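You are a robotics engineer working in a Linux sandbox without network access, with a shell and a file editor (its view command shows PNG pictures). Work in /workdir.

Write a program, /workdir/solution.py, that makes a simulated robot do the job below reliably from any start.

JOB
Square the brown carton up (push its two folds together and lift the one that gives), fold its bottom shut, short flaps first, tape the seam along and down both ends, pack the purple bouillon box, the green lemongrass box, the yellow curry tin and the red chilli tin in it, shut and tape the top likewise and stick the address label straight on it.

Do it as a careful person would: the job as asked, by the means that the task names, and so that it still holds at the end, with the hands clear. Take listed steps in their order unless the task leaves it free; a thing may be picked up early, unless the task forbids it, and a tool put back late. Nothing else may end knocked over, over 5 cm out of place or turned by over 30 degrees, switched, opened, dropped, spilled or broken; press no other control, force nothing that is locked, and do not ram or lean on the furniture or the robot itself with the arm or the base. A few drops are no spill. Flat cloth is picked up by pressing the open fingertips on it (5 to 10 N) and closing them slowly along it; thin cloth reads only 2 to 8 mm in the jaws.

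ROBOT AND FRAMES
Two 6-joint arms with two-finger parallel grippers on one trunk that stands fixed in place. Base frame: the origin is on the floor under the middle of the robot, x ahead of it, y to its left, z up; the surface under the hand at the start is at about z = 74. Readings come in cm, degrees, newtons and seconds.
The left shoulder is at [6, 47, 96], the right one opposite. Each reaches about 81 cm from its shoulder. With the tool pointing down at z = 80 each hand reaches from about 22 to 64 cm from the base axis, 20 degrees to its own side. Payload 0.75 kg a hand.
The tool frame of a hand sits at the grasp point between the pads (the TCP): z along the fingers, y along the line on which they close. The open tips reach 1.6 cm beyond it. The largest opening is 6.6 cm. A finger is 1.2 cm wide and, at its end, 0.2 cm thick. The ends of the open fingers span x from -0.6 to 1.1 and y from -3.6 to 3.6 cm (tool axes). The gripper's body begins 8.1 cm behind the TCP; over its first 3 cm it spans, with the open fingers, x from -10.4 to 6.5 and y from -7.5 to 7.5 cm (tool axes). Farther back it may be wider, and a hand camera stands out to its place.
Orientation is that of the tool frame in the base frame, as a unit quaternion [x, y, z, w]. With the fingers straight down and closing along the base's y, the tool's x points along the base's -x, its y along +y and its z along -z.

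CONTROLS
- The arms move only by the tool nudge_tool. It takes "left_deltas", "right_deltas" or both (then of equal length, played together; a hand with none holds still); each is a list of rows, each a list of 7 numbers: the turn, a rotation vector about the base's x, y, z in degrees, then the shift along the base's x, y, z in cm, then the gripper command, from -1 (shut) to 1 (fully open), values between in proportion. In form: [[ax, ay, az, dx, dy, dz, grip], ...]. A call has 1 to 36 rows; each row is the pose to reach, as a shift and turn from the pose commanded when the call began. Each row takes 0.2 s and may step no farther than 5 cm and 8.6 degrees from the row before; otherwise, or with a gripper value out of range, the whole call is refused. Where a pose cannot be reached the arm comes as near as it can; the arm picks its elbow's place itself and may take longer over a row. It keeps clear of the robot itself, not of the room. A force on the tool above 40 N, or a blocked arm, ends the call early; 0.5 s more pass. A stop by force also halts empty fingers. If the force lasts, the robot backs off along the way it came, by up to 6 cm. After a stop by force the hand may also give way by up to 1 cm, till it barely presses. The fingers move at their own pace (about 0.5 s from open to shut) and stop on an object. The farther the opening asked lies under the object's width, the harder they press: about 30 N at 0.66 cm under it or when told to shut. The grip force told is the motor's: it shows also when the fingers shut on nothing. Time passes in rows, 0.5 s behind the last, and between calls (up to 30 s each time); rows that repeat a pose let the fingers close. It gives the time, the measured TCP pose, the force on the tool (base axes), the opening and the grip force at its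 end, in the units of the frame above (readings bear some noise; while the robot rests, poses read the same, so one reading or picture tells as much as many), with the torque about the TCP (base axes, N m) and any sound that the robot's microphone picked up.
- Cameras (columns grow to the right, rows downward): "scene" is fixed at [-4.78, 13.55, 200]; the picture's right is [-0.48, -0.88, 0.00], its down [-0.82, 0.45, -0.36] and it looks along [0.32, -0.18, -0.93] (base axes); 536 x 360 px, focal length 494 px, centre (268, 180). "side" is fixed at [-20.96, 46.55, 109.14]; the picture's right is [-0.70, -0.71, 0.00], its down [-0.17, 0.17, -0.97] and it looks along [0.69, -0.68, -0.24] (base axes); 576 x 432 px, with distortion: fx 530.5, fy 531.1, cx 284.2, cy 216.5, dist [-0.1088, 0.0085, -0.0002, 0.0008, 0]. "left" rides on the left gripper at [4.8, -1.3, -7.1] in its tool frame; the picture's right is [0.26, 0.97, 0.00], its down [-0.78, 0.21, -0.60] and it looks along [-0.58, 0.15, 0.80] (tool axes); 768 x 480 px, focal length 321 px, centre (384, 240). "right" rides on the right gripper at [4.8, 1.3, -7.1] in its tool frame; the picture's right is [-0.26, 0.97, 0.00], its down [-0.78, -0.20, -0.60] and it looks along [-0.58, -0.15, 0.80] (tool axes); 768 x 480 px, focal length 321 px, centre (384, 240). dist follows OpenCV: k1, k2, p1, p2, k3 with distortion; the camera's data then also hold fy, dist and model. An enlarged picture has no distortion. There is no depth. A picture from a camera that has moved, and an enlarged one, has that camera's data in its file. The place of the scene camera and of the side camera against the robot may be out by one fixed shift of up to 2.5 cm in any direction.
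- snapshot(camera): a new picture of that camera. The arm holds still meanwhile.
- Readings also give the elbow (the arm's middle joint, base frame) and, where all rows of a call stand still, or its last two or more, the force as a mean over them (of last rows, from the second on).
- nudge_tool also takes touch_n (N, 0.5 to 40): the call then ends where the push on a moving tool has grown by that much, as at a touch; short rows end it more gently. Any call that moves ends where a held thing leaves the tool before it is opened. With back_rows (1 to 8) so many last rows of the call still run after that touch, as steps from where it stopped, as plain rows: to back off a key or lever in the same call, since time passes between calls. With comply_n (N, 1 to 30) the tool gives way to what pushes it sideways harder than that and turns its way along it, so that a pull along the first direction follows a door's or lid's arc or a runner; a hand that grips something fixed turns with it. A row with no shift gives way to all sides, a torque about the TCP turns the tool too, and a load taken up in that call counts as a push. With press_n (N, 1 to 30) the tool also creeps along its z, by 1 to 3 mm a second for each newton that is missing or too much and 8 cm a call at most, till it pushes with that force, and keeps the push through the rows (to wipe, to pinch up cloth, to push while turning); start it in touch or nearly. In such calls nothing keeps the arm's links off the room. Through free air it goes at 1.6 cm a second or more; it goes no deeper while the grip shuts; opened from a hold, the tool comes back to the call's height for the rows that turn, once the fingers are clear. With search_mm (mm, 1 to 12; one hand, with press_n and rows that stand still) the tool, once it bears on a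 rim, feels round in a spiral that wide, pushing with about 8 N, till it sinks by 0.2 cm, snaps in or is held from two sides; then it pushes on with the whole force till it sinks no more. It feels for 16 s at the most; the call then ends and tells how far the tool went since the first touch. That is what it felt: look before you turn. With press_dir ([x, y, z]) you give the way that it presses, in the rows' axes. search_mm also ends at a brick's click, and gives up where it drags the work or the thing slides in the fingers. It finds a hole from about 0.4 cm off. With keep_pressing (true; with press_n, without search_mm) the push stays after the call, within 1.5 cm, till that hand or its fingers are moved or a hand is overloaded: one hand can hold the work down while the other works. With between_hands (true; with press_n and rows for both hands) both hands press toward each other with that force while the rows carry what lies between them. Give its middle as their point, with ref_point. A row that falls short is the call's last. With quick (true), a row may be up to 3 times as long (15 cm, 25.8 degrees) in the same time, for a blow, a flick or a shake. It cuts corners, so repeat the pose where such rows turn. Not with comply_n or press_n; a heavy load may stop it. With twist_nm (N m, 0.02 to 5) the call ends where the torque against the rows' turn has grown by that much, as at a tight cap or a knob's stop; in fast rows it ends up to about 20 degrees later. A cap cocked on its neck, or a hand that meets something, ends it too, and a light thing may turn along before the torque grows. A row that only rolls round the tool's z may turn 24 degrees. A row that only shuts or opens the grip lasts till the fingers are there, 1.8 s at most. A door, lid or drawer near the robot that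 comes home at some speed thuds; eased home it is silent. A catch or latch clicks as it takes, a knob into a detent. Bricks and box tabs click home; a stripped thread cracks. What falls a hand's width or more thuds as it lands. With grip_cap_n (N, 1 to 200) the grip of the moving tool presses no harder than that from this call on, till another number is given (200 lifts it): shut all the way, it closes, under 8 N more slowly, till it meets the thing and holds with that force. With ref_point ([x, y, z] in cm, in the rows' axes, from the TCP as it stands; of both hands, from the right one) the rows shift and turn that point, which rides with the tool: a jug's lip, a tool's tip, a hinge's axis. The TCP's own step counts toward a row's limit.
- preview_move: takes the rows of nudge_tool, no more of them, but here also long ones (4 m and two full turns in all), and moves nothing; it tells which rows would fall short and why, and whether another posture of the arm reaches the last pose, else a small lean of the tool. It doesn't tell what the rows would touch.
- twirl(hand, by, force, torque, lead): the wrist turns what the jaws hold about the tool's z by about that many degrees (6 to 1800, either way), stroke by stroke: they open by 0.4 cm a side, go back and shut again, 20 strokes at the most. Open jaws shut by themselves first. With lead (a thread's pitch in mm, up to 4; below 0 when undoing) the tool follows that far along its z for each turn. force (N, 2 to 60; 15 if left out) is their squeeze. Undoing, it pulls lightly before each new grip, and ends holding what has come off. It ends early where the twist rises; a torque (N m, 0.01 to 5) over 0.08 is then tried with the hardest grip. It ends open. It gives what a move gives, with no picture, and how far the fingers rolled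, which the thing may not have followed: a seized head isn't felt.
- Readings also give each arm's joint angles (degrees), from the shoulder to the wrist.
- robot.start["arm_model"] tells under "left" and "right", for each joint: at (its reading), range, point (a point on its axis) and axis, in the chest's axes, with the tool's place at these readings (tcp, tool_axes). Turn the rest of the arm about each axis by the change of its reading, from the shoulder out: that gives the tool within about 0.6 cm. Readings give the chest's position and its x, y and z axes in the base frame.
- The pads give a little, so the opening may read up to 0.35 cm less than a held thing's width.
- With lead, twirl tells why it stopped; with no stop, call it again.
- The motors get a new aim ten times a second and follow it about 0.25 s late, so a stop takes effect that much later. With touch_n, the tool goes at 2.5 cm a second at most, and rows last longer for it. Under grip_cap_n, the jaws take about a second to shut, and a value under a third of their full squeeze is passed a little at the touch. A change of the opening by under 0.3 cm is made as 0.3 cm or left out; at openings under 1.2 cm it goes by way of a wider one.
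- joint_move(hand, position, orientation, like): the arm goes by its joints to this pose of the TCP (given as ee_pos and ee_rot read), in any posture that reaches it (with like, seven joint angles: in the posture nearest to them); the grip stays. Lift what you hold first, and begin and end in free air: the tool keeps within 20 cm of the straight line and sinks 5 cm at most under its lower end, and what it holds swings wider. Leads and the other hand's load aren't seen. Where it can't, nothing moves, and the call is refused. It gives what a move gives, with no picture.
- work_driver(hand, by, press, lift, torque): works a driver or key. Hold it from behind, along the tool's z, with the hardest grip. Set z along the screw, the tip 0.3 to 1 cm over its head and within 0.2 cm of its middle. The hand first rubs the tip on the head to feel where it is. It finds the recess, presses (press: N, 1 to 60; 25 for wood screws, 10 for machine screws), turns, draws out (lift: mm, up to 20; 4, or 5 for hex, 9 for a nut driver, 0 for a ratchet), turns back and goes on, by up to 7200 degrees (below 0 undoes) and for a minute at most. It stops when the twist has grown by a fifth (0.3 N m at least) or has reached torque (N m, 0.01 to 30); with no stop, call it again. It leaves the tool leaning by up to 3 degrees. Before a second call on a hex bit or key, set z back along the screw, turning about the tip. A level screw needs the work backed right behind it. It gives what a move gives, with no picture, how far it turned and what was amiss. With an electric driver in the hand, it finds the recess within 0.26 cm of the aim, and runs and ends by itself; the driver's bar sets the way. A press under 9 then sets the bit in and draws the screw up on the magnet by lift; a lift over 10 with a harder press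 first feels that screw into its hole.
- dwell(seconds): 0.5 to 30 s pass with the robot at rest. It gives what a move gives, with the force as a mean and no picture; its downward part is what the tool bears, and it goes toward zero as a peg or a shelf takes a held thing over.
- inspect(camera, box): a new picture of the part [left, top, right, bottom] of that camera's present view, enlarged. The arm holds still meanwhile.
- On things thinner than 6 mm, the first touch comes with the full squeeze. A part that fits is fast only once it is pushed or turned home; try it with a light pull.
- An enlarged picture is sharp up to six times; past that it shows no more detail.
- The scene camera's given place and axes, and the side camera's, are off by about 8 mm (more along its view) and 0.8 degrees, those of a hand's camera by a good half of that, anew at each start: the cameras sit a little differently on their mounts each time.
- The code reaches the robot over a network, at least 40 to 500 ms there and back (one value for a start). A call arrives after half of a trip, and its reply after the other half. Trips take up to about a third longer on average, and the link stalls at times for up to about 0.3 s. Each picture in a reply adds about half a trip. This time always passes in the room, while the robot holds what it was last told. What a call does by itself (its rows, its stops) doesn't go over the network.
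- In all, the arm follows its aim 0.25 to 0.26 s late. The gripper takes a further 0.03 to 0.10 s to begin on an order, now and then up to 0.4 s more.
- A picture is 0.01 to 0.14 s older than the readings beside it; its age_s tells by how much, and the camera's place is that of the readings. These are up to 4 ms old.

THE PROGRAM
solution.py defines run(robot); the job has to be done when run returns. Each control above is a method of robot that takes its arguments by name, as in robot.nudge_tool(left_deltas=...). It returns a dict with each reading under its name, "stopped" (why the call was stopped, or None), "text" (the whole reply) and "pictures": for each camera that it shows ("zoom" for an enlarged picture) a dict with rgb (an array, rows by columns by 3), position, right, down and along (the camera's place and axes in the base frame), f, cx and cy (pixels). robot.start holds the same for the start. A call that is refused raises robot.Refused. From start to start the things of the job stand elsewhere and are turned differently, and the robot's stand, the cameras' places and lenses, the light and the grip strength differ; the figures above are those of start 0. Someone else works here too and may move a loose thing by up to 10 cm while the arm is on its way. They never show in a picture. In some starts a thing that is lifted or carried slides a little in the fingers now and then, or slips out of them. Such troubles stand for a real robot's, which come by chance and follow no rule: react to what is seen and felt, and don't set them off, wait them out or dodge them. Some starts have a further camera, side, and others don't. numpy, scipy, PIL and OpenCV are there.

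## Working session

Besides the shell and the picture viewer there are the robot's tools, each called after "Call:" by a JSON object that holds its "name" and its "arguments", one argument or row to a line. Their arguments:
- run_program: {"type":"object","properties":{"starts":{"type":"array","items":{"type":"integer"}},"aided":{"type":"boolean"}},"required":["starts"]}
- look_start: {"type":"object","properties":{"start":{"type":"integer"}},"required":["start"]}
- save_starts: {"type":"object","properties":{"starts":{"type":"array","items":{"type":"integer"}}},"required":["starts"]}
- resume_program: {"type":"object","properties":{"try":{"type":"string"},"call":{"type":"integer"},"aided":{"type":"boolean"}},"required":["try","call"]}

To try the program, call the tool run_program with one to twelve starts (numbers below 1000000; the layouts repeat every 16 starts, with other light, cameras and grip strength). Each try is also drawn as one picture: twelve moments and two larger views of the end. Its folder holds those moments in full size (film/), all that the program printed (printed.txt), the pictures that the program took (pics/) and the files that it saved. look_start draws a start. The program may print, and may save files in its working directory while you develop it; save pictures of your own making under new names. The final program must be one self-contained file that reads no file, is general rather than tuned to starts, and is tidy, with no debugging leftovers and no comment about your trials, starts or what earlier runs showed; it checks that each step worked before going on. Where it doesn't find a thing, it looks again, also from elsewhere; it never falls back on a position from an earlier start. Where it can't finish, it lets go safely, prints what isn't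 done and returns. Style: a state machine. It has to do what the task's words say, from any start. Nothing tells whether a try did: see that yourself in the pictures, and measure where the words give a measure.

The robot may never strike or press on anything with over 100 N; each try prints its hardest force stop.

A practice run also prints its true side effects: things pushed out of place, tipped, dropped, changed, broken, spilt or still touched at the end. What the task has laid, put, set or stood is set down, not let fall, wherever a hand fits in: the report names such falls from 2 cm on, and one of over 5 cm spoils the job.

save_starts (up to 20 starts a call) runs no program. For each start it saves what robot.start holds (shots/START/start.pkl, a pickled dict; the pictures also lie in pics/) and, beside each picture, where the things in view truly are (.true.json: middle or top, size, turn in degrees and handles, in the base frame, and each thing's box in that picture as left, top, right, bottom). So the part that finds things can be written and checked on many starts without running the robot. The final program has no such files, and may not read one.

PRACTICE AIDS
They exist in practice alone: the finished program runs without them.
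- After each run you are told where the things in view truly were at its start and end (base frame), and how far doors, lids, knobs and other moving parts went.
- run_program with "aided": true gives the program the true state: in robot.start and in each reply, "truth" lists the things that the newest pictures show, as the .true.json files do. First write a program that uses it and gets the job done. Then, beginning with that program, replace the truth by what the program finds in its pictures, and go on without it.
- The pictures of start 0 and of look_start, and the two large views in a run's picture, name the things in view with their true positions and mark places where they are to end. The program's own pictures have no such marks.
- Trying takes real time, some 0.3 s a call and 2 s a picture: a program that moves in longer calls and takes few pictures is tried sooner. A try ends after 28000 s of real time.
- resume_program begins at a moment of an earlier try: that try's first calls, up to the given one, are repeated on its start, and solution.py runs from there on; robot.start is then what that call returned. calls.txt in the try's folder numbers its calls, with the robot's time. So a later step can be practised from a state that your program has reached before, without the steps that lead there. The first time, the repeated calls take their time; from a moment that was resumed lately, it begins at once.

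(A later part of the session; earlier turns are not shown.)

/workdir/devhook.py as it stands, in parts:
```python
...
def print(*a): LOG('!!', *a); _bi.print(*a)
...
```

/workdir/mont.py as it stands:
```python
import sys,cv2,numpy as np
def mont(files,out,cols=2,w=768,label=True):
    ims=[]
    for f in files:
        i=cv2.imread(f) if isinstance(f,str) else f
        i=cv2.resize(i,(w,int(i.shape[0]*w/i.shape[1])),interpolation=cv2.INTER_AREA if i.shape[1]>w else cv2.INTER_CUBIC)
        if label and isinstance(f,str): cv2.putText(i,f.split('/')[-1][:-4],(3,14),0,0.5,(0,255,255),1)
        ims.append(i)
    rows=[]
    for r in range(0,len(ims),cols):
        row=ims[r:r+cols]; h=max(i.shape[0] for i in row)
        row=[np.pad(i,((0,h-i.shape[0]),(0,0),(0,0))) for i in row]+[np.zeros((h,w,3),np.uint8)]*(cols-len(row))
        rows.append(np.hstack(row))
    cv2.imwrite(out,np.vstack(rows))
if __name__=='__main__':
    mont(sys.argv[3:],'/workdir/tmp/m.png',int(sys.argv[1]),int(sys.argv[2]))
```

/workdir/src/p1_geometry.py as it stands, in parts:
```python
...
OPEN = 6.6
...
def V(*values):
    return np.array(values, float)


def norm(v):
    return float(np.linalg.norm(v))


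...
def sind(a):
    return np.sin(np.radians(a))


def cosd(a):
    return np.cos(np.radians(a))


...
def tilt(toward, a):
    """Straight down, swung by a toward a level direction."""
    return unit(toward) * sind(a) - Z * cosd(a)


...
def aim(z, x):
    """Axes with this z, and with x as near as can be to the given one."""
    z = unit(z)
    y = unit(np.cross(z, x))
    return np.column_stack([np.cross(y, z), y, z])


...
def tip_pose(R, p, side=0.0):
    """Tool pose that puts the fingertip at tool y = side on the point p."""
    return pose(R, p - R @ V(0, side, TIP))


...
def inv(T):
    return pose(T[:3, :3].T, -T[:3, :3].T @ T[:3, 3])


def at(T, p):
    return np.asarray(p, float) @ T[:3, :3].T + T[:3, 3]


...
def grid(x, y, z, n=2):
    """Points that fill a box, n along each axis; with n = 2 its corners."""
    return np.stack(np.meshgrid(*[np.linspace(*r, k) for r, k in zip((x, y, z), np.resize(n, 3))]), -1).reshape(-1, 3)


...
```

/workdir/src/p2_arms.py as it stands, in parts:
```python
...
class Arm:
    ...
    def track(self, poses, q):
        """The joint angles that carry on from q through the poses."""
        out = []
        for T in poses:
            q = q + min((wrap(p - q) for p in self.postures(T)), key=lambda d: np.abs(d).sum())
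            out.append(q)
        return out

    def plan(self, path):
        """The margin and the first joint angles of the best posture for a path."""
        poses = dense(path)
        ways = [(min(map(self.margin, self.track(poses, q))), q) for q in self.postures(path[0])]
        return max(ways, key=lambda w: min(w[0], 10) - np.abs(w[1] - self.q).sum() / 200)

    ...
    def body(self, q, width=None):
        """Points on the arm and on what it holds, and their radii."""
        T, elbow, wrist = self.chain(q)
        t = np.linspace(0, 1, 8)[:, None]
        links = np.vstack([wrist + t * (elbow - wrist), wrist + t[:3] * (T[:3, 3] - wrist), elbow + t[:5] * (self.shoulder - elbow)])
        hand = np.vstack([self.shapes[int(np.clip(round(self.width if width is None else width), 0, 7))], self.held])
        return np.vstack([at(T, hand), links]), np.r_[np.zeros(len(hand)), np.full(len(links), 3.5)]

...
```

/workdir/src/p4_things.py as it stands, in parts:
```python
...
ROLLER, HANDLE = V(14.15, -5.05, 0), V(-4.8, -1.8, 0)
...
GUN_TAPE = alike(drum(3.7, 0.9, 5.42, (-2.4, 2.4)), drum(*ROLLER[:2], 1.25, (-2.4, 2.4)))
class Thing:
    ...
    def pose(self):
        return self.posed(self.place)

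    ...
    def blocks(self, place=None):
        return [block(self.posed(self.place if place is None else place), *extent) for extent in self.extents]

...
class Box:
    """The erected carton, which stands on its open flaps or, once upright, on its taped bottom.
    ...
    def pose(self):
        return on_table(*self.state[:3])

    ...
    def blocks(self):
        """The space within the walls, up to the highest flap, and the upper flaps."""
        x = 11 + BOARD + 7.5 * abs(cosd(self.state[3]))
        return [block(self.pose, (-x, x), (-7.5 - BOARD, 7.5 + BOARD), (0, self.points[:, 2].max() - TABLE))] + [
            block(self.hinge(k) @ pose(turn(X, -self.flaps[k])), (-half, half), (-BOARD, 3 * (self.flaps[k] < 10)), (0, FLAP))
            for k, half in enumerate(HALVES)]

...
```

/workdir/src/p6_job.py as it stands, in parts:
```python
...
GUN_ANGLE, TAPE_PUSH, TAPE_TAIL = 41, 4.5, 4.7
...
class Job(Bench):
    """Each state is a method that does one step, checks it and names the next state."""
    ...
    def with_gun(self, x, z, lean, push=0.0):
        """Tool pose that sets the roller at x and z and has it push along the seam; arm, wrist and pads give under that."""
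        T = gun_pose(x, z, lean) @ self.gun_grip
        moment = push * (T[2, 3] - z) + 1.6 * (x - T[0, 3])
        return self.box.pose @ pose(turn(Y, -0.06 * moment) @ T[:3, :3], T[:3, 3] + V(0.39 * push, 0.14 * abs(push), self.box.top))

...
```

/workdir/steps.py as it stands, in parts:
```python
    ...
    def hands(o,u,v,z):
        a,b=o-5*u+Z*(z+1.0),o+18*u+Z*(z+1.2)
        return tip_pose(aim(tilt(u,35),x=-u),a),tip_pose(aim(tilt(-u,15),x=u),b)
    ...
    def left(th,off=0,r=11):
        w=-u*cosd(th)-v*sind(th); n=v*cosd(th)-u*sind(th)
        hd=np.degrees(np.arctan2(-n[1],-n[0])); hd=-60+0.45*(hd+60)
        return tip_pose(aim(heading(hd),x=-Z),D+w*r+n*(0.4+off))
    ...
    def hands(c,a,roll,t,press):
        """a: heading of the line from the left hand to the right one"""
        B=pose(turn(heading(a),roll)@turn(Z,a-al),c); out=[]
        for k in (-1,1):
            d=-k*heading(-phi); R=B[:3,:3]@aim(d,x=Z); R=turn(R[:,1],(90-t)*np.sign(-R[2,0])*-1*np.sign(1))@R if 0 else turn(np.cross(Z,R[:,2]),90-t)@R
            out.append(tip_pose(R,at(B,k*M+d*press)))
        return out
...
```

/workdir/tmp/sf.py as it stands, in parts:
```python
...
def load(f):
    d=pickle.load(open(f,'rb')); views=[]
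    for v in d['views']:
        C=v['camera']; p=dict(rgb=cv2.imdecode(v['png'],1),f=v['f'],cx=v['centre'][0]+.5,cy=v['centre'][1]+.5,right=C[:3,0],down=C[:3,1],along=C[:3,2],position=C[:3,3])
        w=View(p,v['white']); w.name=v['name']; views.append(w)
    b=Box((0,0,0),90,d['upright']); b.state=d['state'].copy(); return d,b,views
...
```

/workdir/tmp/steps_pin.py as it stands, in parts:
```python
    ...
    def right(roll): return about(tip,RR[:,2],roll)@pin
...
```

```bash
cd /workdir; sed -n 1,60p dry.py | cut -c1-220; cat src/p1_geometry.py | sed -n 1,163p | grep -n "^def \|^[A-Z_, ]* = " | cut -c1-170; sed -n 1,59p src/p4_things.py
```

```text
"""kinematic dry run with stubbed vision: python3 dry.py [-v] layouts..."""
import sys, inspect as _i; sys.path.insert(0,'/workdir')
import lib; from lib import *
LAY=pickle.load(open('/workdir/tmp/lay.pkl','rb'))
FLAT={9:(48,-12,-102),10:(33,-17,-61),14:(46,-15,-107)}; GUN={12:(44,-52,-5),13:(42,-56,5),8:(49.6,-33.4,8),1:(44,-50,-12)}
class Refused(Exception): pass
def where():
    return [f.function+':'+str(f.lineno) for f in _i.stack(0) if 'p5_' in f.filename or 'p6_' in f.filename][:1]
class Mock:
    Refused=Refused
    def __init__(s,n):
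        s.start=pickle.load(open(f'/workdir/shots/{n}/start.pkl','rb')); s.r={k:v for k,v in s.start.items() if k!='pictures'}; s.n=s.t=s.pics=0; s.notes={}
        s.cmd={h:pose(Rotation.from_quat(s.r[h+'_ee_rot']).as_matrix(),s.r[h+'_ee_pos']) for h in ('left','right')}
        s.q={h:np.delete(np.array(s.r[h+'_joint angles'],float),2) for h in s.cmd}
    def note(s,what,val):
        k=(where()[0],what); s.notes[k]=min(s.notes.get(k,99),val)
    def put(s,h,T,g=None):
        s.cmd[h]=T; s.r[h+'_ee_pos']=T[:3,3].tolist(); s.r[h+'_ee_rot']=Rotation.from_matrix(T[:3,:3]).as_quat().tolist(); s.r[h+'_joint angles']=np.insert(s.q[h],2,0).tolist()
        if g is not None:
            w=3.3*(g+1)
            if w<0.05:
                F={f.function:f for f in _i.stack(0)}; G=[f.frame.f_locals['good'] for n,f in F.items() if n in('take','set_down','pack')]
                w=G[0].width if G else 2.2 if h=='right' and {'fetch_gun','hang_gun','tape','lay_gun'}&set(F) else 0.2
            s.r[h+'_grip_width']=w
    def reply(s): s.n+=1; return dict(s.r,stopped=None,text='',heard='snap rip')
    def nudge_tool(s,**k):
        H=s.job.hands; C=dict(s.cmd); n=len(k.get('left_deltas') or k['right_deltas']); s.t+=0.2*n+0.9
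        for i in range(n):
            for a in H.arms:
                h=a.side; rows=k.get(h+'_deltas')
                if not rows: continue
                r=rows[i]; T=pose(spin(V(*r[:3]))@C[h][:3,:3],C[h][:3,3]+r[3:6]); g=gap(T,s.cmd[h]); assert g[0]<=5 and g[1]<=8.6,g
                q=a.track([T],s.q[h])[0]; m=a.margin(q); s.q[h]=q; s.put(h,T,r[6])
                if m<3: s.note(h+' margin q%d'%np.argmin(np.r_[np.minimum(q-LIMITS[:,0],LIMITS[:,1]-q),abs(q[4])-6]),m)
                P,R=a.body(q,s.r[h+'_grip_width'])
                if h=='right' and s.job.put_back==s.job.lay_gun and where()[0].startswith('tape'): P,R=np.vstack([P,at(T@inv(s.job.gun_grip),GUN_TAPE).reshape(-1,3)]),np.r_[R,np.zeros(72)]
                for name,b in list(H.obstacles.items())+[('keepout',FURNITURE[1:])]:
                    d=(distance(b,P)-R).min()
                    if name not in('carton','unseen') and d<0.3 and not(name=='tape gun' and 'gun' in where()[0]) and not(name=='address label' and 'stick' in where()[0]) and not where()[0].startswith(('take','release','
            (P,R),(Q,S)=(a.body(s.q[a.side],s.r[a.side+'_grip_width']) for a in H.arms); d=(np.linalg.norm(P[:,None]-Q,axis=2)-R[:,None]-S).min()
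            if d<2: s.note('hands apart',d)
        if 'pack' in where()[0] and s.job.box:
            d=s.job.box.room_inside(H.right.body(s.q['right'],s.r['right_grip_width'])[0][:-len(H.right.held)-16 or None])
            if d<0.6: s.note('shell '+s.job.loose[0].name[:6],d)
        return s.reply()
    def joint_move(s,hand,position,orientation,like):
        q=np.delete(like,2); s.t+=1.5+np.abs(q-s.q[hand]).max()/45; s.q[hand]=q; s.put(hand,pose(Rotation.from_quat(orientation).as_matrix(),position)); return s.reply()
    def dwell(s,seconds): s.t+=seconds; return s.reply()
class Pic:
    def __init__(s,arm): s.arm=arm
def dry(n):
    rb=Mock(n); L=LAY[n]; J=rb.job=Job(rb); W={g.name:L[g.name] for g in J.goods}
    W['carton']=V(*FLAT[n]) if n in FLAT else L['brown carton']; W['tape gun']=V(*GUN[n]) if n in GUN else L['gun?']; W['address label']=L['address label']+(0,0,90); W['address label'][2]=(W['address label'][2]+90)%180-9
    def pic(arm=None,**k): rb.pics+=1; return Pic(arm)
    J.eyes.hand=pic; J.eyes.scene=lambda *a: pic(); J.eyes.calibrate=lambda *a: True; J.see_gun=lambda w: None; lib.coverage=lambda *a: 1.0; Box.fit=lambda *a,**k: True; Box.short_flap_angle=lambda *a: 90; Job.check_shut
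    def seek(t,view,region=None):
        if region: return place_of(J.box.pose@pose(p=(0,3.3*t.row,0))) if view.arm else None
        return (W[t.name] if t.place is None or t is J.flat else t.place).copy()
    def fit(t,views,place,*a): t.place=V(*place); return True
    Thing.seek,Thing.fit=seek,fit; ev=[]; sp=J.scoop_place; mg=J.move_good
11:X, Y, Z = np.eye(3)
12:TABLE = 74.0
13:TIP = 1.6
14:OPEN = 6.6
23:def V(*values):
27:def norm(v):
31:def unit(v):
35:def sind(a):
39:def cosd(a):
43:def wrap(a):
47:def heading(a):
51:def bearing(v):
55:def tilt(toward, a):
60:def turn(axis, a):
62:    K = np.array([[0, -z, y], [z, 0, -x], [-y, x, 0]])
66:def spin(v):
70:def rotvec(R):
74:def aim(z, x):
81:def pose(R=np.eye(3), p=(0, 0, 0)):
82:    T = np.eye(4)
87:def on_table(x, y, yaw):
91:def place_of(T):
95:def tip_pose(R, p, side=0.0):
100:def nudged(x, pivot):
102:    R = spin(x[3:6])
106:def inv(T):
110:def at(T, p):
114:def shifted(T, d):
118:def blend(A, B, t):
122:def gap(A, B):
128:def steps_between(A, B, cm, deg):
132:def dense(poses, cm=3.0, deg=8.0):
140:def grid(x, y, z, n=2):
145:def drum(x, y, radius, z):
150:def block(T, x, y, z, rounding=0.0):
156:def distance(blocks, points):


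# -------------------------------------------------------------------- things

BOARD, FLAP = 0.35, 7.55
FRONT, RIGHT, BACK, LEFT = range(4)
HALVES = 11, 7.5, 11, 7.5
CUBE = grid((0, 1), (0, 1), (0, 1))
ROLLER, HANDLE = V(14.15, -5.05, 0), V(-4.8, -1.8, 0)
GUN_LEVEL = 2.9


def carton_solids(square, upper, lower):
    """Walls and flaps in the front wall's frame: x along it, y from the upper flaps to the lower ones, z inward.
    square is the angle between the walls; a flap's angle is 0 when open and 90 when shut."""
    across, corner, out = V(cosd(square), 0, sind(square)), V(-11, 0, BOARD / 2), []
    for k, (d, length) in enumerate(((X, 22), (across, 15), (-X, 22), (-across, 15))):
        outward, half = V(d[2], 0, -d[0]), (5.1, 4.72)[k % 2]
        out.append(corner - Y * half + CUBE @ np.array([d * length, Y * 2 * half, outward * BOARD]))
        for end, a in ((-Y, upper[k]), (Y, lower[k])):
            along, face = end * cosd(a) - outward * sind(a), outward * cosd(a) + end * sind(a)
            hinge = corner + end * half + (outward - face) * BOARD / 2 + d * BOARD
            out.append(hinge + CUBE @ np.array([d * (length - 2 * BOARD), along * FLAP, face * BOARD]))
        corner = corner + d * length
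    return np.array(out)


def alike(*solids):
    """The solids with equally many corners."""
    return np.array([np.resize(S, (max(map(len, solids)), 3)) for S in solids])


FLAT_CARTON = carton_solids(2, [0] * 4, [0] * 4) + Z * BOARD / 2
GUN_RED = alike(drum(3.7, 0.9, 3.7, (2.4, 2.6)), grid((-15.3, -2.4), (-2.85, -0.75), (-1.5, 1.5)))
GUN_TAPE = alike(drum(3.7, 0.9, 5.42, (-2.4, 2.4)), drum(*ROLLER[:2], 1.25, (-2.4, 2.4)))


class Thing:
    """Something rigid that lies on the table. place is its x, y and yaw, once it has been seen.
    extents are the blocks that it takes up; region and yaws tell where it is sought."""

    def __init__(self, name, colour, solids, extents, region, yaws, around=None):
        self.name, self.colour, self.solids, self.extents = name, colour, solids, extents
        self.region, self.yaws, self.around, self.place, self.level = region, yaws, around, None, 0.0

    def posed(self, place):
        return shifted(on_table(*place), Z * self.level)

    @property
    def pose(self):
        return self.posed(self.place)

    @property
    def points(self):
        return at(self.pose, self.solids).reshape(-1, 3)

    def blocks(self, place=None):
        return [block(self.posed(self.place if place is None else place), *extent) for extent in self.extents]
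```

```bash
cd /workdir; cat > tmp/br.py <<'EOF'
from lib import *
LAY=pickle.load(open('/workdir/tmp/lay.pkl','rb'))
class R: start=pickle.load(open('shots/0/start.pkl','rb')); Refused=KeyError
J=Job(R); left,right=J.hands.arms
J.gun_grip=pose(aim(V(cosd(GUN_ANGLE), 0, -sind(GUN_ANGLE)), X), HANDLE - Z * 0.4)
for n in range(16):
    p=LAY[n]['address label']+(0,0,90); p[2]=(p[2]+90)%180-90; print(n,p,end=' | ')
print()
def test(box,labelplace,camera,x,dirx,lean):
    top = box.pose @ pose(p=Z * box.top); J.box=box
    brace = lambda y, z: top @ tip_pose(aim(tilt(V(dirx, -1, 0), lean), camera * V(1, dirx, 0)), V(x, y, z), camera * OPEN / 2)
    way=[brace(11,7),brace(8,2.5),brace(5.3,1.2),brace(5.5,-0.3)]
    m,q=left.plan(way+[brace(5.8,-3.3)]); qs=left.track(way,q)
    room=min(J.hands.room(left,x_,J.label.blocks(labelplace),OPEN) for x_ in qs)
    P,Rr=left.body(qs[-1],OPEN); apart=99
    for w in [(1,-1,5),(-3,-1,6),(-7,-1,7),(-10.2,-1,8),(-10.2,1.8,8),(-11.5,1.8,33),(-13,1.8,58),(-12.5,-4.7,58),(-12.5,-4.7,32)]:
        T=J.with_gun(*w); Q=np.vstack([at(T,right.shapes[2]),at(T@inv(J.gun_grip),GUN_TAPE).reshape(-1,3),at(T@inv(J.gun_grip),grid((-3,15.4),(-6.3,5),(-2.9,2.9),5))])
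        apart=min(apart,(np.linalg.norm(P[:,None]-Q,axis=2)-Rr[:,None]).min())
    return m,qs[-1][2],room,apart
for st in ((41,-14.5,-46),(42.8,-14,-43),(43.5,-14,-39),(45,-15.6,-46)):
    box=Box(st,90,True); print(st)
    for opt in [(c,x,d,l) for c in (1,-1) for x,d,l in ((-4,.45,52),(-7,.45,52),(-4,.45,42),(-7,.45,42),(-4,.9,52),(-7,.9,42),(-7,.45,35))]:
        r=np.array([test(box,(lambda p:V(p[0],p[1],(p[2]+180)%180-90))(LAY[n]['address label']),*opt) for n in range(16)])
        print('  ',opt,'margin %.0f q2 %.0f apart %.1f'%(r[0,0],r[0,1],r[0,3]),'room',np.sort(r[:,2])[:6].round(1), 'L2',r[2,2].round(1))
EOF
PYTHONPATH=.:$PYTHONPATH python3 tmp/br.py
```

```text
0 [54.2  8.5  2. ] | 1 [57.8  9.5  5. ] | 2 [55.1  8.5  6. ] | 3 [58.  18.8 10. ] | 4 [57.5 16.6 10. ] | 5 [ 57.   12.3 -24. ] | 6 [60.6 20.3  1. ] | 7 [55.7  8.  24. ] | 8 [ 62.8  21.5 -15. ] | 9 [ 56.7   9.  -13. ] | 10 [57.  13.5  2. ] | 11 [ 63.4  15.3 -11. ] | 12 [52.9 11.5 -3. ] | 13 [61.4  6.8 -3. ] | 14 [59.1  6.7 -2. ] | 15 [58.3 16.7 10. ] | 
(41, -14.5, -46)
   (1, -4, 0.45, 52) margin 7 q2 51 apart 2.5 room [0.1 0.1 0.7 1.2 1.8 2.2] L2 0.1
   (1, -7, 0.45, 52) margin 14 q2 65 apart 2.5 room [0.4 1.  1.4 1.7 2.  3.1] L2 1.4
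   (1, -4, 0.45, 42) margin 8 q2 47 apart 2.4 room [2.5 2.6 2.6 3.  3.  3.3] L2 2.5
   (1, -7, 0.45, 42) margin 16 q2 62 apart 2.5 room [2.  2.7 2.9 3.  3.3 4.7] L2 2.9
   (1, -4, 0.9, 52) margin 18 q2 74 apart 2.2 room [1.7 2.2 2.9 3.2 3.7 4.7] L2 2.9
   (1, -7, 0.9, 42) margin 24 q2 79 apart 1.3 room [3.9 4.7 5.4 5.5 5.7 5.7] L2 5.5
   (1, -7, 0.45, 35) margin 16 q2 58 apart 2.3 room [2.9 3.7 4.1 4.5 4.7 5.9] L2 3.7
   (-1, -4, 0.45, 52) margin 7 q2 51 apart 2.5 room [0.1 0.1 0.5 1.3 1.8 2. ] L2 0.1
   (-1, -7, 0.45, 52) margin 14 q2 65 apart 2.5 room [0.1 1.1 1.1 1.5 1.8 2.9] L2 1.1
   (-1, -4, 0.45, 42) margin 8 q2 47 apart 2.4 room [2.5 2.6 2.6 3.1 3.1 3.2] L2 2.5
   (-1, -7, 0.45, 42) margin 16 q2 62 apart 2.5 room [2.  2.7 2.8 2.9 3.1 4.5] L2 2.8
   (-1, -4, 0.9, 52) margin 18 q2 74 apart 2.3 room [1.6 2.1 2.9 3.  3.7 4.4] L2 2.9
   (-1, -7, 0.9, 42) margin 24 q2 79 apart 2.2 room [3.7 4.7 5.2 5.5 5.7 5.7] L2 5.5
   (-1, -7, 0.45, 35) margin 16 q2 58 apart 2.3 room [2.9 3.7 4.1 4.5 4.7 5.8] L2 3.7
(42.8, -14, -43)
   (1, -4, 0.45, 52) margin 7 q2 52 apart 2.5 room [0.1 0.1 0.1 0.4 0.7 1.3] L2 0.1
   (1, -7, 0.45, 52) margin 14 q2 66 apart 2.5 room [0.1 0.2 0.6 0.7 1.6 2.4] L2 0.6
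   (1, -4, 0.45, 42) margin 8 q2 47 apart 2.4 room [1.7 1.9 2.  2.6 2.8 2.9] L2 1.7
   (1, -7, 0.45, 42) margin 16 q2 63 apart 2.5 room [1.3 2.2 2.4 2.6 3.  3.9] L2 2.2
   (1, -4, 0.9, 52) margin 18 q2 74 apart 2.2 room [0.7 1.7 2.3 2.7 2.8 3.9] L2 2.3
   (1, -7, 0.9, 42) margin 24 q2 79 apart 1.3 room [3.2 4.1 4.9 4.9 5.5 5.7] L2 4.9
   (1, -7, 0.45, 35) margin 16 q2 59 apart 2.3 room [2.5 3.1 3.3 3.7 3.8 5.2] L2 3.1
   (-1, -4, 0.45, 52) margin 7 q2 52 apart 2.5 room [0.1 0.1 0.1 0.5 0.8 1.1] L2 0.1
   (-1, -7, 0.45, 52) margin 14 q2 66 apart 2.5 room [0.1 0.2 0.3 0.5 1.3 2.3] L2 0.3
   (-1, -4, 0.45, 42) margin 8 q2 47 apart 2.4 room [1.7 1.9 2.  2.6 2.8 2.8] L2 1.7
   (-1, -7, 0.45, 42) margin 16 q2 63 apart 2.5 room [1.3 2.2 2.4 2.6 2.9 3.8] L2 2.2
   (-1, -4, 0.9, 52) margin 18 q2 74 apart 2.3 room [0.7 1.4 2.3 2.5 2.8 3.8] L2 2.3
   (-1, -7, 0.9, 42) margin 24 q2 79 apart 2.2 room [3.2 4.1 4.6 4.9 5.5 5.7] L2 4.9
   (-1, -7, 0.45, 35) margin 16 q2 59 apart 2.3 room [2.5 3.1 3.3 3.7 3.8 5.2] L2 3.1
(43.5, -14, -39)
   (1, -4, 0.45, 52) margin 10 q2 58 apart 2.5 room [0.1 0.1 0.1 0.4 0.4 2. ] L2 0.1
   (1, -7, 0.45, 52) margin 16 q2 70 apart 2.5 room [0.1 0.4 1.3 1.4 2.4 2.6] L2 1.4
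   (1, -4, 0.45, 42) margin 11 q2 53 apart 2.4 room [1.4 1.6 2.2 2.6 2.7 3.2] L2 1.4
   (1, -7, 0.45, 42) margin 18 q2 66 apart 2.5 room [1.7 2.6 2.7 2.8 3.5 4.4] L2 2.7
   (1, -4, 0.9, 52) margin 19 q2 77 apart 2.2 room [1.  2.  2.7 3.1 3.2 4.2] L2 2.7
   (1, -7, 0.9, 42) margin 25 q2 81 apart 1.3 room [3.7 4.7 5.3 5.5 5.7 5.7] L2 5.5
   (1, -7, 0.45, 35) margin 18 q2 62 apart 2.3 room [2.8 3.5 3.6 4.  4.1 5.6] L2 3.5
   (-1, -4, 0.45, 52) margin 10 q2 58 apart 2.5 room [0.1 0.1 0.1 0.4 0.4 1.7] L2 0.1
   (-1, -7, 0.45, 52) margin 16 q2 70 apart 2.5 room [0.1 0.2 1.1 1.1 2.1 2.4] L2 1.1
   (-1, -4, 0.45, 42) margin 11 q2 53 apart 2.4 room [1.4 1.6 2.2 2.6 2.7 3. ] L2 1.4
   (-1, -7, 0.45, 42) margin 18 q2 66 apart 2.5 room [1.7 2.6 2.7 2.7 3.3 4.2] L2 2.7
   (-1, -4, 0.9, 52) margin 19 q2 77 apart 2.3 room [0.8 2.  2.7 3.  3.2 4. ] L2 2.7
   (-1, -7, 0.9, 42) margin 25 q2 81 apart 2.2 room [3.7 4.7 5.3 5.5 5.7 5.7] L2 5.5
   (-1, -7, 0.45, 35) margin 18 q2 62 apart 2.3 room [2.8 3.5 3.6 4.  4.1 5.5] L2 3.5
(45, -15.6, -46)
   (1, -4, 0.45, 52) margin -11 q2 14 apart 2.6 room [0.1 0.1 0.1 0.1 0.4 0.7] L2 0.1
   (1, -7, 0.45, 52) margin 4 q2 46 apart 2.5 room [0.1 0.1 0.1 0.1 0.2 0.4] L2 0.1
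   (1, -4, 0.45, 42) margin -10 q2 14 apart 2.4 room [1.3 1.7 1.9 2.1 2.7 2.7] L2 1.7
   (1, -7, 0.45, 42) margin 4 q2 42 apart 2.5 room [1.3 1.4 1.6 2.3 2.5 2.6] L2 1.6
   (1, -4, 0.9, 52) margin 10 q2 58 apart 2.2 room [0.1 0.1 0.5 0.6 1.2 2.3] L2 0.1
   (1, -7, 0.9, 42) margin 17 q2 66 apart 1.3 room [1.4 2.2 2.6 2.9 3.3 4.5] L2 2.2
   (1, -7, 0.45, 35) margin -10 q2 36 apart 2.3 room [2.3 2.5 2.7 3.2 3.3 3.5] L2 2.7
   (-1, -4, 0.45, 52) margin -11 q2 14 apart 2.6 room [0.1 0.1 0.1 0.1 0.4 0.6] L2 0.1
   (-1, -7, 0.45, 52) margin 4 q2 46 apart 2.5 room [0.1 0.1 0.1 0.1 0.2 0.4] L2 0.1
   (-1, -4, 0.45, 42) margin -10 q2 14 apart 2.4 room [1.3 1.7 1.9 2.1 2.7 2.7] L2 1.7
   (-1, -7, 0.45, 42) margin 4 q2 42 apart 2.5 room [1.3 1.4 1.6 2.3 2.5 2.6] L2 1.6
   (-1, -4, 0.9, 52) margin 10 q2 58 apart 2.3 room [0.1 0.1 0.2 0.6 1.1 2. ] L2 0.1
   (-1, -7, 0.9, 42) margin 17 q2 66 apart 2.2 room [1.4 2.2 2.6 2.8 3.3 4.3] L2 2.2
   (-1, -7, 0.45, 35) margin -10 q2 36 apart 2.3 room [2.3 2.5 2.7 3.2 3.3 3.5] L2 2.7
```

```bash
cd /workdir; grep -n 'cover' runs/105_start5[13]/log.txt runs/105_start6[01]/log.txt | cut -c1-150 | head -50; ls runs/105_start51/*cov* runs/105_start53/*cov* runs/105_start60/*cov* runs/105_start61/*cov* | tr '\n' ' '
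```

```text
runs/105_start51/log.txt:396:    coverage 1.0
runs/105_start51/log.txt:401:    coverage 1.0
runs/105_start51/log.txt:406:    coverage 1.0
runs/105_start51/log.txt:884:    coverage 1.0
runs/105_start51/log.txt:889:    coverage 0.0
runs/105_start51/log.txt:894:    coverage 1.0
runs/105_start51/log.txt:901:!! check_tape: the tape does not cover the seam and both ends
runs/105_start51/log.txt:983:    coverage 1.0
runs/105_start51/log.txt:988:    coverage 0.0
runs/105_start51/log.txt:993:    coverage 1.0
runs/105_start51/log.txt:1000:!! check_tape: the tape does not cover the seam and both ends
runs/105_start51/log.txt:1081:    coverage 1.0
runs/105_start51/log.txt:1086:    coverage 0.0
runs/105_start51/log.txt:1091:    coverage 1.0
runs/105_start51/log.txt:1098:!! check_tape: the tape does not cover the seam and both ends
runs/105_start51/log.txt:1178:    coverage 1.0
runs/105_start51/log.txt:1183:    coverage 0.0
runs/105_start51/log.txt:1188:    coverage 1.0
runs/105_start51/log.txt:1195:!! check_tape: the tape does not cover the seam and both ends
runs/105_start51/log.txt:1274:    coverage 1.0
runs/105_start51/log.txt:1279:    coverage 0.0
runs/105_start51/log.txt:1284:    coverage 1.0
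runs/105_start51/log.txt:1291:!! check_tape: the tape does not cover the seam and both ends
runs/105_start51/log.txt:1370:    coverage 1.0
runs/105_start51/log.txt:1375:    coverage 0.0
runs/105_start51/log.txt:1380:    coverage 1.0
runs/105_start51/log.txt:1387:!! check_tape: the tape does not cover the seam and both ends
runs/105_start53/log.txt:406:    coverage 1.0
runs/105_start53/log.txt:410:    coverage 1.0
runs/105_start53/log.txt:414:    coverage 1.0
runs/105_start53/log.txt:965:    coverage 1.0
runs/105_start53/log.txt:970:    coverage 0.0
runs/105_start53/log.txt:975:    coverage 1.0
runs/105_start53/log.txt:982:!! check_tape: the tape does not cover the seam and both ends
runs/105_start53/log.txt:1060:    coverage 1.0
runs/105_start53/log.txt:1065:    coverage 1.0
runs/105_start53/log.txt:1070:    coverage 1.0
runs/105_start60/log.txt:425:    coverage 1.0
runs/105_start60/log.txt:430:    coverage 0.5
runs/105_start60/log.txt:435:    coverage 1.0
runs/105_start60/log.txt:442:!! check_tape: the tape does not cover the seam and both ends
runs/105_start60/log.txt:522:    coverage 1.0
runs/105_start60/log.txt:527:    coverage 1.0
runs/105_start60/log.txt:532:    coverage 1.0
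runs/105_start60/log.txt:1080:    coverage 1.0
runs/105_start60/log.txt:1085:    coverage 0.0
runs/105_start60/log.txt:1090:    coverage 1.0
runs/105_start60/log.txt:1097:!! check_tape: the tape does not cover the seam and both ends
runs/105_start60/log.txt:1176:    coverage 1.0
runs/105_start60/log.txt:1181:    coverage 1.0
runs/105_start51/f1007_cov.jpg runs/105_start51/f1011_cov.jpg runs/105_start51/f1015_cov.jpg runs/105_start51/f284_cov.jpg runs/105_start51/f288_cov.jpg runs/105_start51/f292_cov.jpg runs/105_start51/f656_cov.jpg runs/105_start51/f660_cov.jpg runs/105_start51/f664_cov.jpg runs/105_start51/f728_cov.jpg runs/105_start51/f732_cov.jpg runs/105_start51/f736_cov.jpg runs/105_start51/f799_cov.jpg runs/105_start51/f803_cov.jpg runs/105_start51/f807_cov.jpg runs/105_start51/f869_cov.jpg runs/105_start51/f873_cov.jpg runs/105_start51/f877_cov.jpg runs/105_start51/f938_cov.jpg runs/105_start51/f942_cov.jpg runs/105_start51/f946_cov.jpg runs/105_start53/f298_cov.jpg runs/105_start53/f301_cov.jpg runs/105_start53/f304_cov.jpg runs/105_start53/f720_cov.jpg runs/105_start53/f724_cov.jpg runs/105_start53/f728_cov.jpg runs/105_start53/f788_cov.jpg runs/105_start53/f792_cov.jpg runs/105_start53/f796_cov.jpg runs/105_start60/f311_cov.jpg runs/105_start60/f315_cov.jpg runs/105_start60/f319_cov.jpg runs/105_start60/f381_cov.jpg runs/105_start60/f385_cov.jpg runs/105_start60/f389_cov.jpg runs/105_start60/f801_cov.jpg runs/105_start60/f805_cov.jpg runs/105_start60/f809_cov.jpg runs/105_start60/f870_cov.jpg runs/105_start60/f874_cov.jpg runs/105_start60/f878_cov.jpg runs/105_start61/f458_cov.jpg runs/105_start61/f461_cov.jpg runs/105_start61/f464_cov.jpg 
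```

```bash
cd /workdir/runs; python3 ../mont.py 3 600 105_start51/f660_cov.jpg 105_start51/f1011_cov.jpg 105_start53/f724_cov.jpg 105_start53/f792_cov.jpg 105_start60/f315_cov.jpg 105_start60/f805_cov.jpg 105_start61/f458_cov.jpg 105_start61/f461_cov.jpg 105_start61/f464_cov.jpg; grep -n 'coverage' 105_start61/log.txt; cd ..; for r in 51:636:643 51:708:715 53:700:707 53:768:775 60:291:298 60:767:788 61:421:445; do IFS=: read s a b <<<"$r"; awk -v a=$a -v b=$b '$1>=a && $1<=b && /nudge R/' runs/105_start$s/log.txt | cut -c1-170 | sed 's/roll:1720<//'; echo; done
```

```text
641:    coverage 1.0
645:    coverage 1.0
649:    coverage 0.125
636 1248s tape:1752 nudge R26 tip[35.8 -7.2 106.1] lag[0.3 0.2 0.3] a1 F[1 0 -8] w2.19 M[24 14 9] | heard: rip, rip, rip, rip
637 1252s tape:1753 nudge R14 tip[23 4.9 95.8] lag[0.2 0.3 1.1] a1 F[1 -7 -2] w2.19 M[0 32 -13]
638 1255s tape:1754 nudge R9 tip[23 5.1 95.9] lag[0.2 0.1 0.9] a1 F[0 -10 -3] w2.24 M[12 31 13]
639 1256s tape:1755 nudge R3 tip[22.9 5 94.6] lag[0.3 0.2 0.7] a1 F[0 -0 -1] w2.24 M[5 18 -15]
640 1260s tape:1756 nudge R10 tip[23.9 4.1 92 ] lag[1.7 -0.3 0.7] a2 F[-5 3 -1] w2.27 M[-9 67 -32]
641 1263s tape:1758 nudge R12 tip[27.8 1 96 ] lag[0.7 -0.1 0.7] a2 F[-1 12 -5] w2.35 M[3 33 -22]
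642 1265s tape:1758 nudge R6 tip[29.4 -0.5 97.4] lag[0.8 -0.2 0.5] a2 F[-1 12 -6] w2.32 M[9 30 -15] | heard: snap
643 1268s tape:1762 nudge R9 tip[24.7 3.5 102.4] lag[0.2 0 1 ] a2 F[-0 -10 -5] w2.32 M[4 52 16]

708 1416s tape:1753 nudge R14 tip[22.7 4.9 95.7] lag[0.2 0.3 1.4] a2 F[0 -6 -3] w2.19 M[-10 37 -17]
709 1420s tape:1754 nudge R9 tip[22.7 5.2 96 ] lag[0.2 0 1.1] a1 F[1 -10 -4] w2.21 M[15 40 21]
710 1421s tape:1755 nudge R3 tip[22.7 4.9 94.7] lag[0.2 0.3 1.1] a1 F[-1 0 -1] w2.21 M[-5 24 -22]
711 1424s tape:1756 nudge R10 tip[23.8 4 92.1] lag[1.6 -0.2 1.1] a2 F[-4 1 -0] w2.24 M[-8 59 -26]
712 1428s tape:1758 nudge R12 tip[27.5 0.9 96.3] lag[0.8 -0 0.8] a1 F[-0 10 -7] w2.30 M[3 32 -16]
713 1430s tape:1758 nudge R6 tip[29.2 -0.5 97.6] lag[0.8 -0.2 0.7] a2 F[0 11 -5] w2.30 M[9 34 -13]
714 1432s tape:1758 nudge R6 tip[30.9 -2.1 98.7] lag[1 -0.3 0.6] a2 F[1 12 -4] w2.30 M[12 29 -8] | heard: snap
715 1436s tape:1762 nudge R11 tip[24.3 3.7 102.6] lag[0.4 -0.2 1.2] a2 F[-1 -11 -6] w2.30 M[3 49 14]

701 1097s tape:1752 nudge R27 tip[35.3 -6.1 106.1] lag[0.1 0.4 0.4] a1 F[-0 -0 -9] w2.16 M[29 10 6] | heard: rip, rip, rip
702 1100s tape:1753 nudge R14 tip[22.1 5.9 95.3] lag[0.2 0.5 1.4] a2 F[1 -11 -2] w2.16 M[-5 50 8]
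703 1103s tape:1754 nudge R9 tip[22.2 6.4 96.2] lag[0.1 -0 0.8] a1 F[1 -12 -4] w2.20 M[15 29 20]
704 1104s tape:1755 nudge R3 tip[22.2 6.3 94.9] lag[0.2 0.1 0.7] a1 F[-0 2 -1] w2.20 M[13 15 -11]
705 1107s tape:1756 nudge R10 tip[23.1 5.4 92.1] lag[1.7 -0.4 0.7] a3 F[-5 4 1] w2.23 M[-10 67 -33]
706 1110s tape:1758 nudge R12 tip[26.4 2.4 96 ] lag[1.3 -0.2 0.6] a2 F[-3 13 -6] w2.23 M[4 39 -21] | heard: snap
707 1112s tape:1762 nudge R8 tip[24.1 4.7 102.3] lag[0 0 1.1] a2 F[1 -10 -6] w2.23 M[3 44 8]

769 1230s tape:1752 nudge R26 tip[35.1 -6 106.1] lag[0.2 0.2 0.5] a1 F[0 0 -9] w2.16 M[22 15 4] | heard: rip, rip, rip
770 1234s tape:1753 nudge R14 tip[22.2 5.7 96 ] lag[0 0.4 1 ] a1 F[0 -6 -2] w2.16 M[2 23 -16]
771 1236s tape:1754 nudge R9 tip[22.3 6 95.8] lag[-0.1 0.1 0.8] a1 F[1 -12 -3] w2.20 M[11 34 19] | heard: rip
772 1238s tape:1755 nudge R3 tip[22.2 5.9 94.2] lag[0.1 0.2 0.9] a1 F[-1 1 -2] w2.20 M[3 25 -7]
773 1240s tape:1756 nudge R10 tip[23 5.2 92.4] lag[1.8 -0.4 0.5] a3 F[-5 5 0] w2.23 M[-11 73 -26] | heard: rip
774 1243s tape:1758 nudge R11 tip[26.3 2.3 95.8] lag[1.4 -0.3 0.7] a2 F[-3 12 -6] w2.23 M[6 44 -12] | heard: snap
775 1246s tape:1762 nudge R8 tip[23.8 4.5 102.2] lag[0.2 0.1 1 ] a2 F[-0 -11 -6] w2.23 M[8 44 8]

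291 400s tape:1752 nudge R27 tip[33.6 -6.7 113.3] lag[0.3 0.2 0.8] a1 F[-4 -7 -8] w2.18 M[24 16 4] | heard: rip, rip, rip
292 404s tape:1753 nudge R14 tip[20 5.4 104.3] lag[0.3 0.2 0.8] a1 F[-1 1 -1] w2.18 M[-11 36 -16]
293 406s tape:1754 nudge R9 tip[20 5.5 103.8] lag[0.3 0.1 0.7] a1 F[2 -10 -4] w2.18 M[18 34 17] | heard: rip
294 407s tape:1755 nudge R3 tip[20 5.4 102.5] lag[0.3 0.2 0.6] a1 F[-0 0 -2] w2.18 M[9 20 -10]
295 410s tape:1756 nudge R10 tip[21 4.5 100.1] lag[1.8 -0.3 0.5] a3 F[-4 5 0] w2.18 M[-14 67 -27]
296 413s tape:1758 nudge R12 tip[24.6 1.6 103.4] lag[1.4 -0.3 1 ] a2 F[-3 12 -4] w2.21 M[1 49 -17]
297 414s tape:1758 nudge R6 tip[26.3 0.1 104.8] lag[1.5 -0.4 0.7] a3 F[-2 12 -3] w2.21 M[3 51 -23] | heard: snap
298 417s tape:1762 nudge R9 tip[21.7 3.6 110.4] lag[0.5 0.2 0.7] a2 F[0 -10 -7] w2.21 M[4 46 14]

767 1056s hang_gun:1695 nudge R5 tip[56.3 -25.9 106.1] lag[0 0.1 0.5] a1 F[-8 -3 -7] w2.18
770 1058s tape:1734 nudge R10 tip[59.2 -28.6 96.9] lag[0.2 0 0.8] a1 F[14 2 -4] w2.18 M[-11 -7 14]
771 1060s tape:1736 nudge R5 tip[58.5 -28.4 97.3] lag[-0.6 1.8 0.7] a4 F[10 -2 -6] w2.18 M[-2 -96 4] | heard: rip, snap, rip
772 1068s tape:1740 nudge R35 tip[50.2 -20.3 107.2] lag[0.3 -0.1 0.4] a1 F[10 6 -3] w2.18 M[-15 12 1] | heard: snap, rip, snap, rip, snap, rip, rip
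775 1073s tape:1742 nudge R22 tip[44.3 -14.5 106.3] lag[-0.3 0.4 -2 ] a2 F[4 2 10] w2.18 M[-34 -4 5] | heard: rip, rip, rip, rip
782 1090s tape:1752 nudge R27 tip[34.8 -6.1 107.5] lag[0.2 0.2 -0.4] a1 F[0 -1 -8] w2.18 M[23 14 7] | heard: rip, rip, rip
783 1093s tape:1753 nudge R14 tip[21.1 6.3 96.5] lag[0.2 0.3 1.2] a1 F[2 -10 -3] w2.18 M[-7 41 -19]
784 1095s tape:1754 nudge R9 tip[21.1 6.8 97.2] lag[0.3 -0.1 0.6] a2 F[1 -12 -4] w2.21 M[17 39 17]
785 1096s tape:1755 nudge R3 tip[21 6.6 95.7] lag[0.3 -0 0.7] a1 F[-1 1 -1] w2.21 M[3 29 -15]
786 1099s tape:1756 nudge R10 tip[21.9 5.8 93.3] lag[1.9 -0.6 0.5] a3 F[-4 4 1] w2.24 M[-5 77 -35]
787 1102s tape:1758 nudge R12 tip[25.7 2.5 97.1] lag[1.3 -0.4 0.4] a3 F[-2 12 -4] w2.24 M[15 47 -14] | heard: snap
788 1104s tape:1762 nudge R8 tip[22.8 4.8 103.5] lag[0.5 -0 0.7] a2 F[1 -11 -5] w2.24 M[3 47 9]

421 745s hang_gun:1695 nudge R4 tip[56.1 -25.4 112.5] lag[0.1 -0.3 0.5] a1 F[-10 -4 -10] w2.19
424 750s tape:1734 nudge R10 tip[59.1 -28.1 103.2] lag[-0.2 -0.1 0.8] a1 F[16 1 -2] w2.19 M[-16 -1 9]
425 751s tape:1736 nudge R5 tip[58.4 -27.5 103.6] lag[-0.8 1.4 0.8] a2 F[16 -1 -2] w2.20 M[-26 -59 17]
426 753s tape:1736 nudge R2 tip[58.2 -27.4 103.6] lag[-0.8 1.6 0.7] a3 F[9 -2 -3] w2.22 M[-0 -84 -9]
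427 754s tape:1736 nudge R2 tip[58.1 -27.2 103.7] lag[-1 1.8 0.6] a4 F[7 -2 -2] w2.26 M[-5 -88 -7]
428 756s tape:1736 nudge R2 tip[58 -27.1 103.7] lag[-1 2.1 0.6] a4 F[0 -4 -3] w2.32 M[-6 -111 -4] | heard: rip
429 763s tape:1740 nudge R34 tip[50.5 -20.2 113.3] lag[-0.1 -0.2 0.3] a1 F[8 4 -2] w2.19 M[1 14 -1]
432 770s tape:1742 nudge R22 tip[43.9 -13.7 111.7] lag[-0.2 0.2 -1.4] a2 F[6 6 7] w2.19 M[-11 8 2] | heard: snap, rip, rip, rip, rip
439 789s tape:1752 nudge R26 tip[34.7 -5.8 112.6] lag[0.3 -0 0.4] a1 F[-4 -8 -9] w2.19 M[20 8 5] | heard: rip, rip, rip
440 793s tape:1753 nudge R14 tip[21.3 5.7 103.3] lag[0.5 -0.2 0.4] a2 F[-1 0 -1] w2.19 M[-7 31 -20]
441 796s tape:1754 nudge R9 tip[21.4 5.7 102.5] lag[0.4 -0.2 0.6] a1 F[2 -11 -4] w2.20 M[16 29 18] | heard: rip
442 797s tape:1755 nudge R3 tip[21.4 5.6 101.4] lag[0.4 -0.1 0.3] a2 F[-1 1 -1] w2.20 M[4 21 -16]
443 800s tape:1756 nudge R10 tip[22.8 4.9 99.2] lag[1.6 -0.6 0.1] a3 F[-4 3 0] w2.24 M[-17 55 -25]
444 803s tape:1758 nudge R11 tip[26.3 2 102.6] lag[1 -0.5 0.5] a2 F[-1 13 -3] w2.24 M[7 31 -21] | heard: rip, snap
445 806s tape:1762 nudge R8 tip[23.1 4.2 109.2] lag[0.5 -0.1 0.6] a2 F[0 -10 -8] w2.20 M[3 45 15]
```

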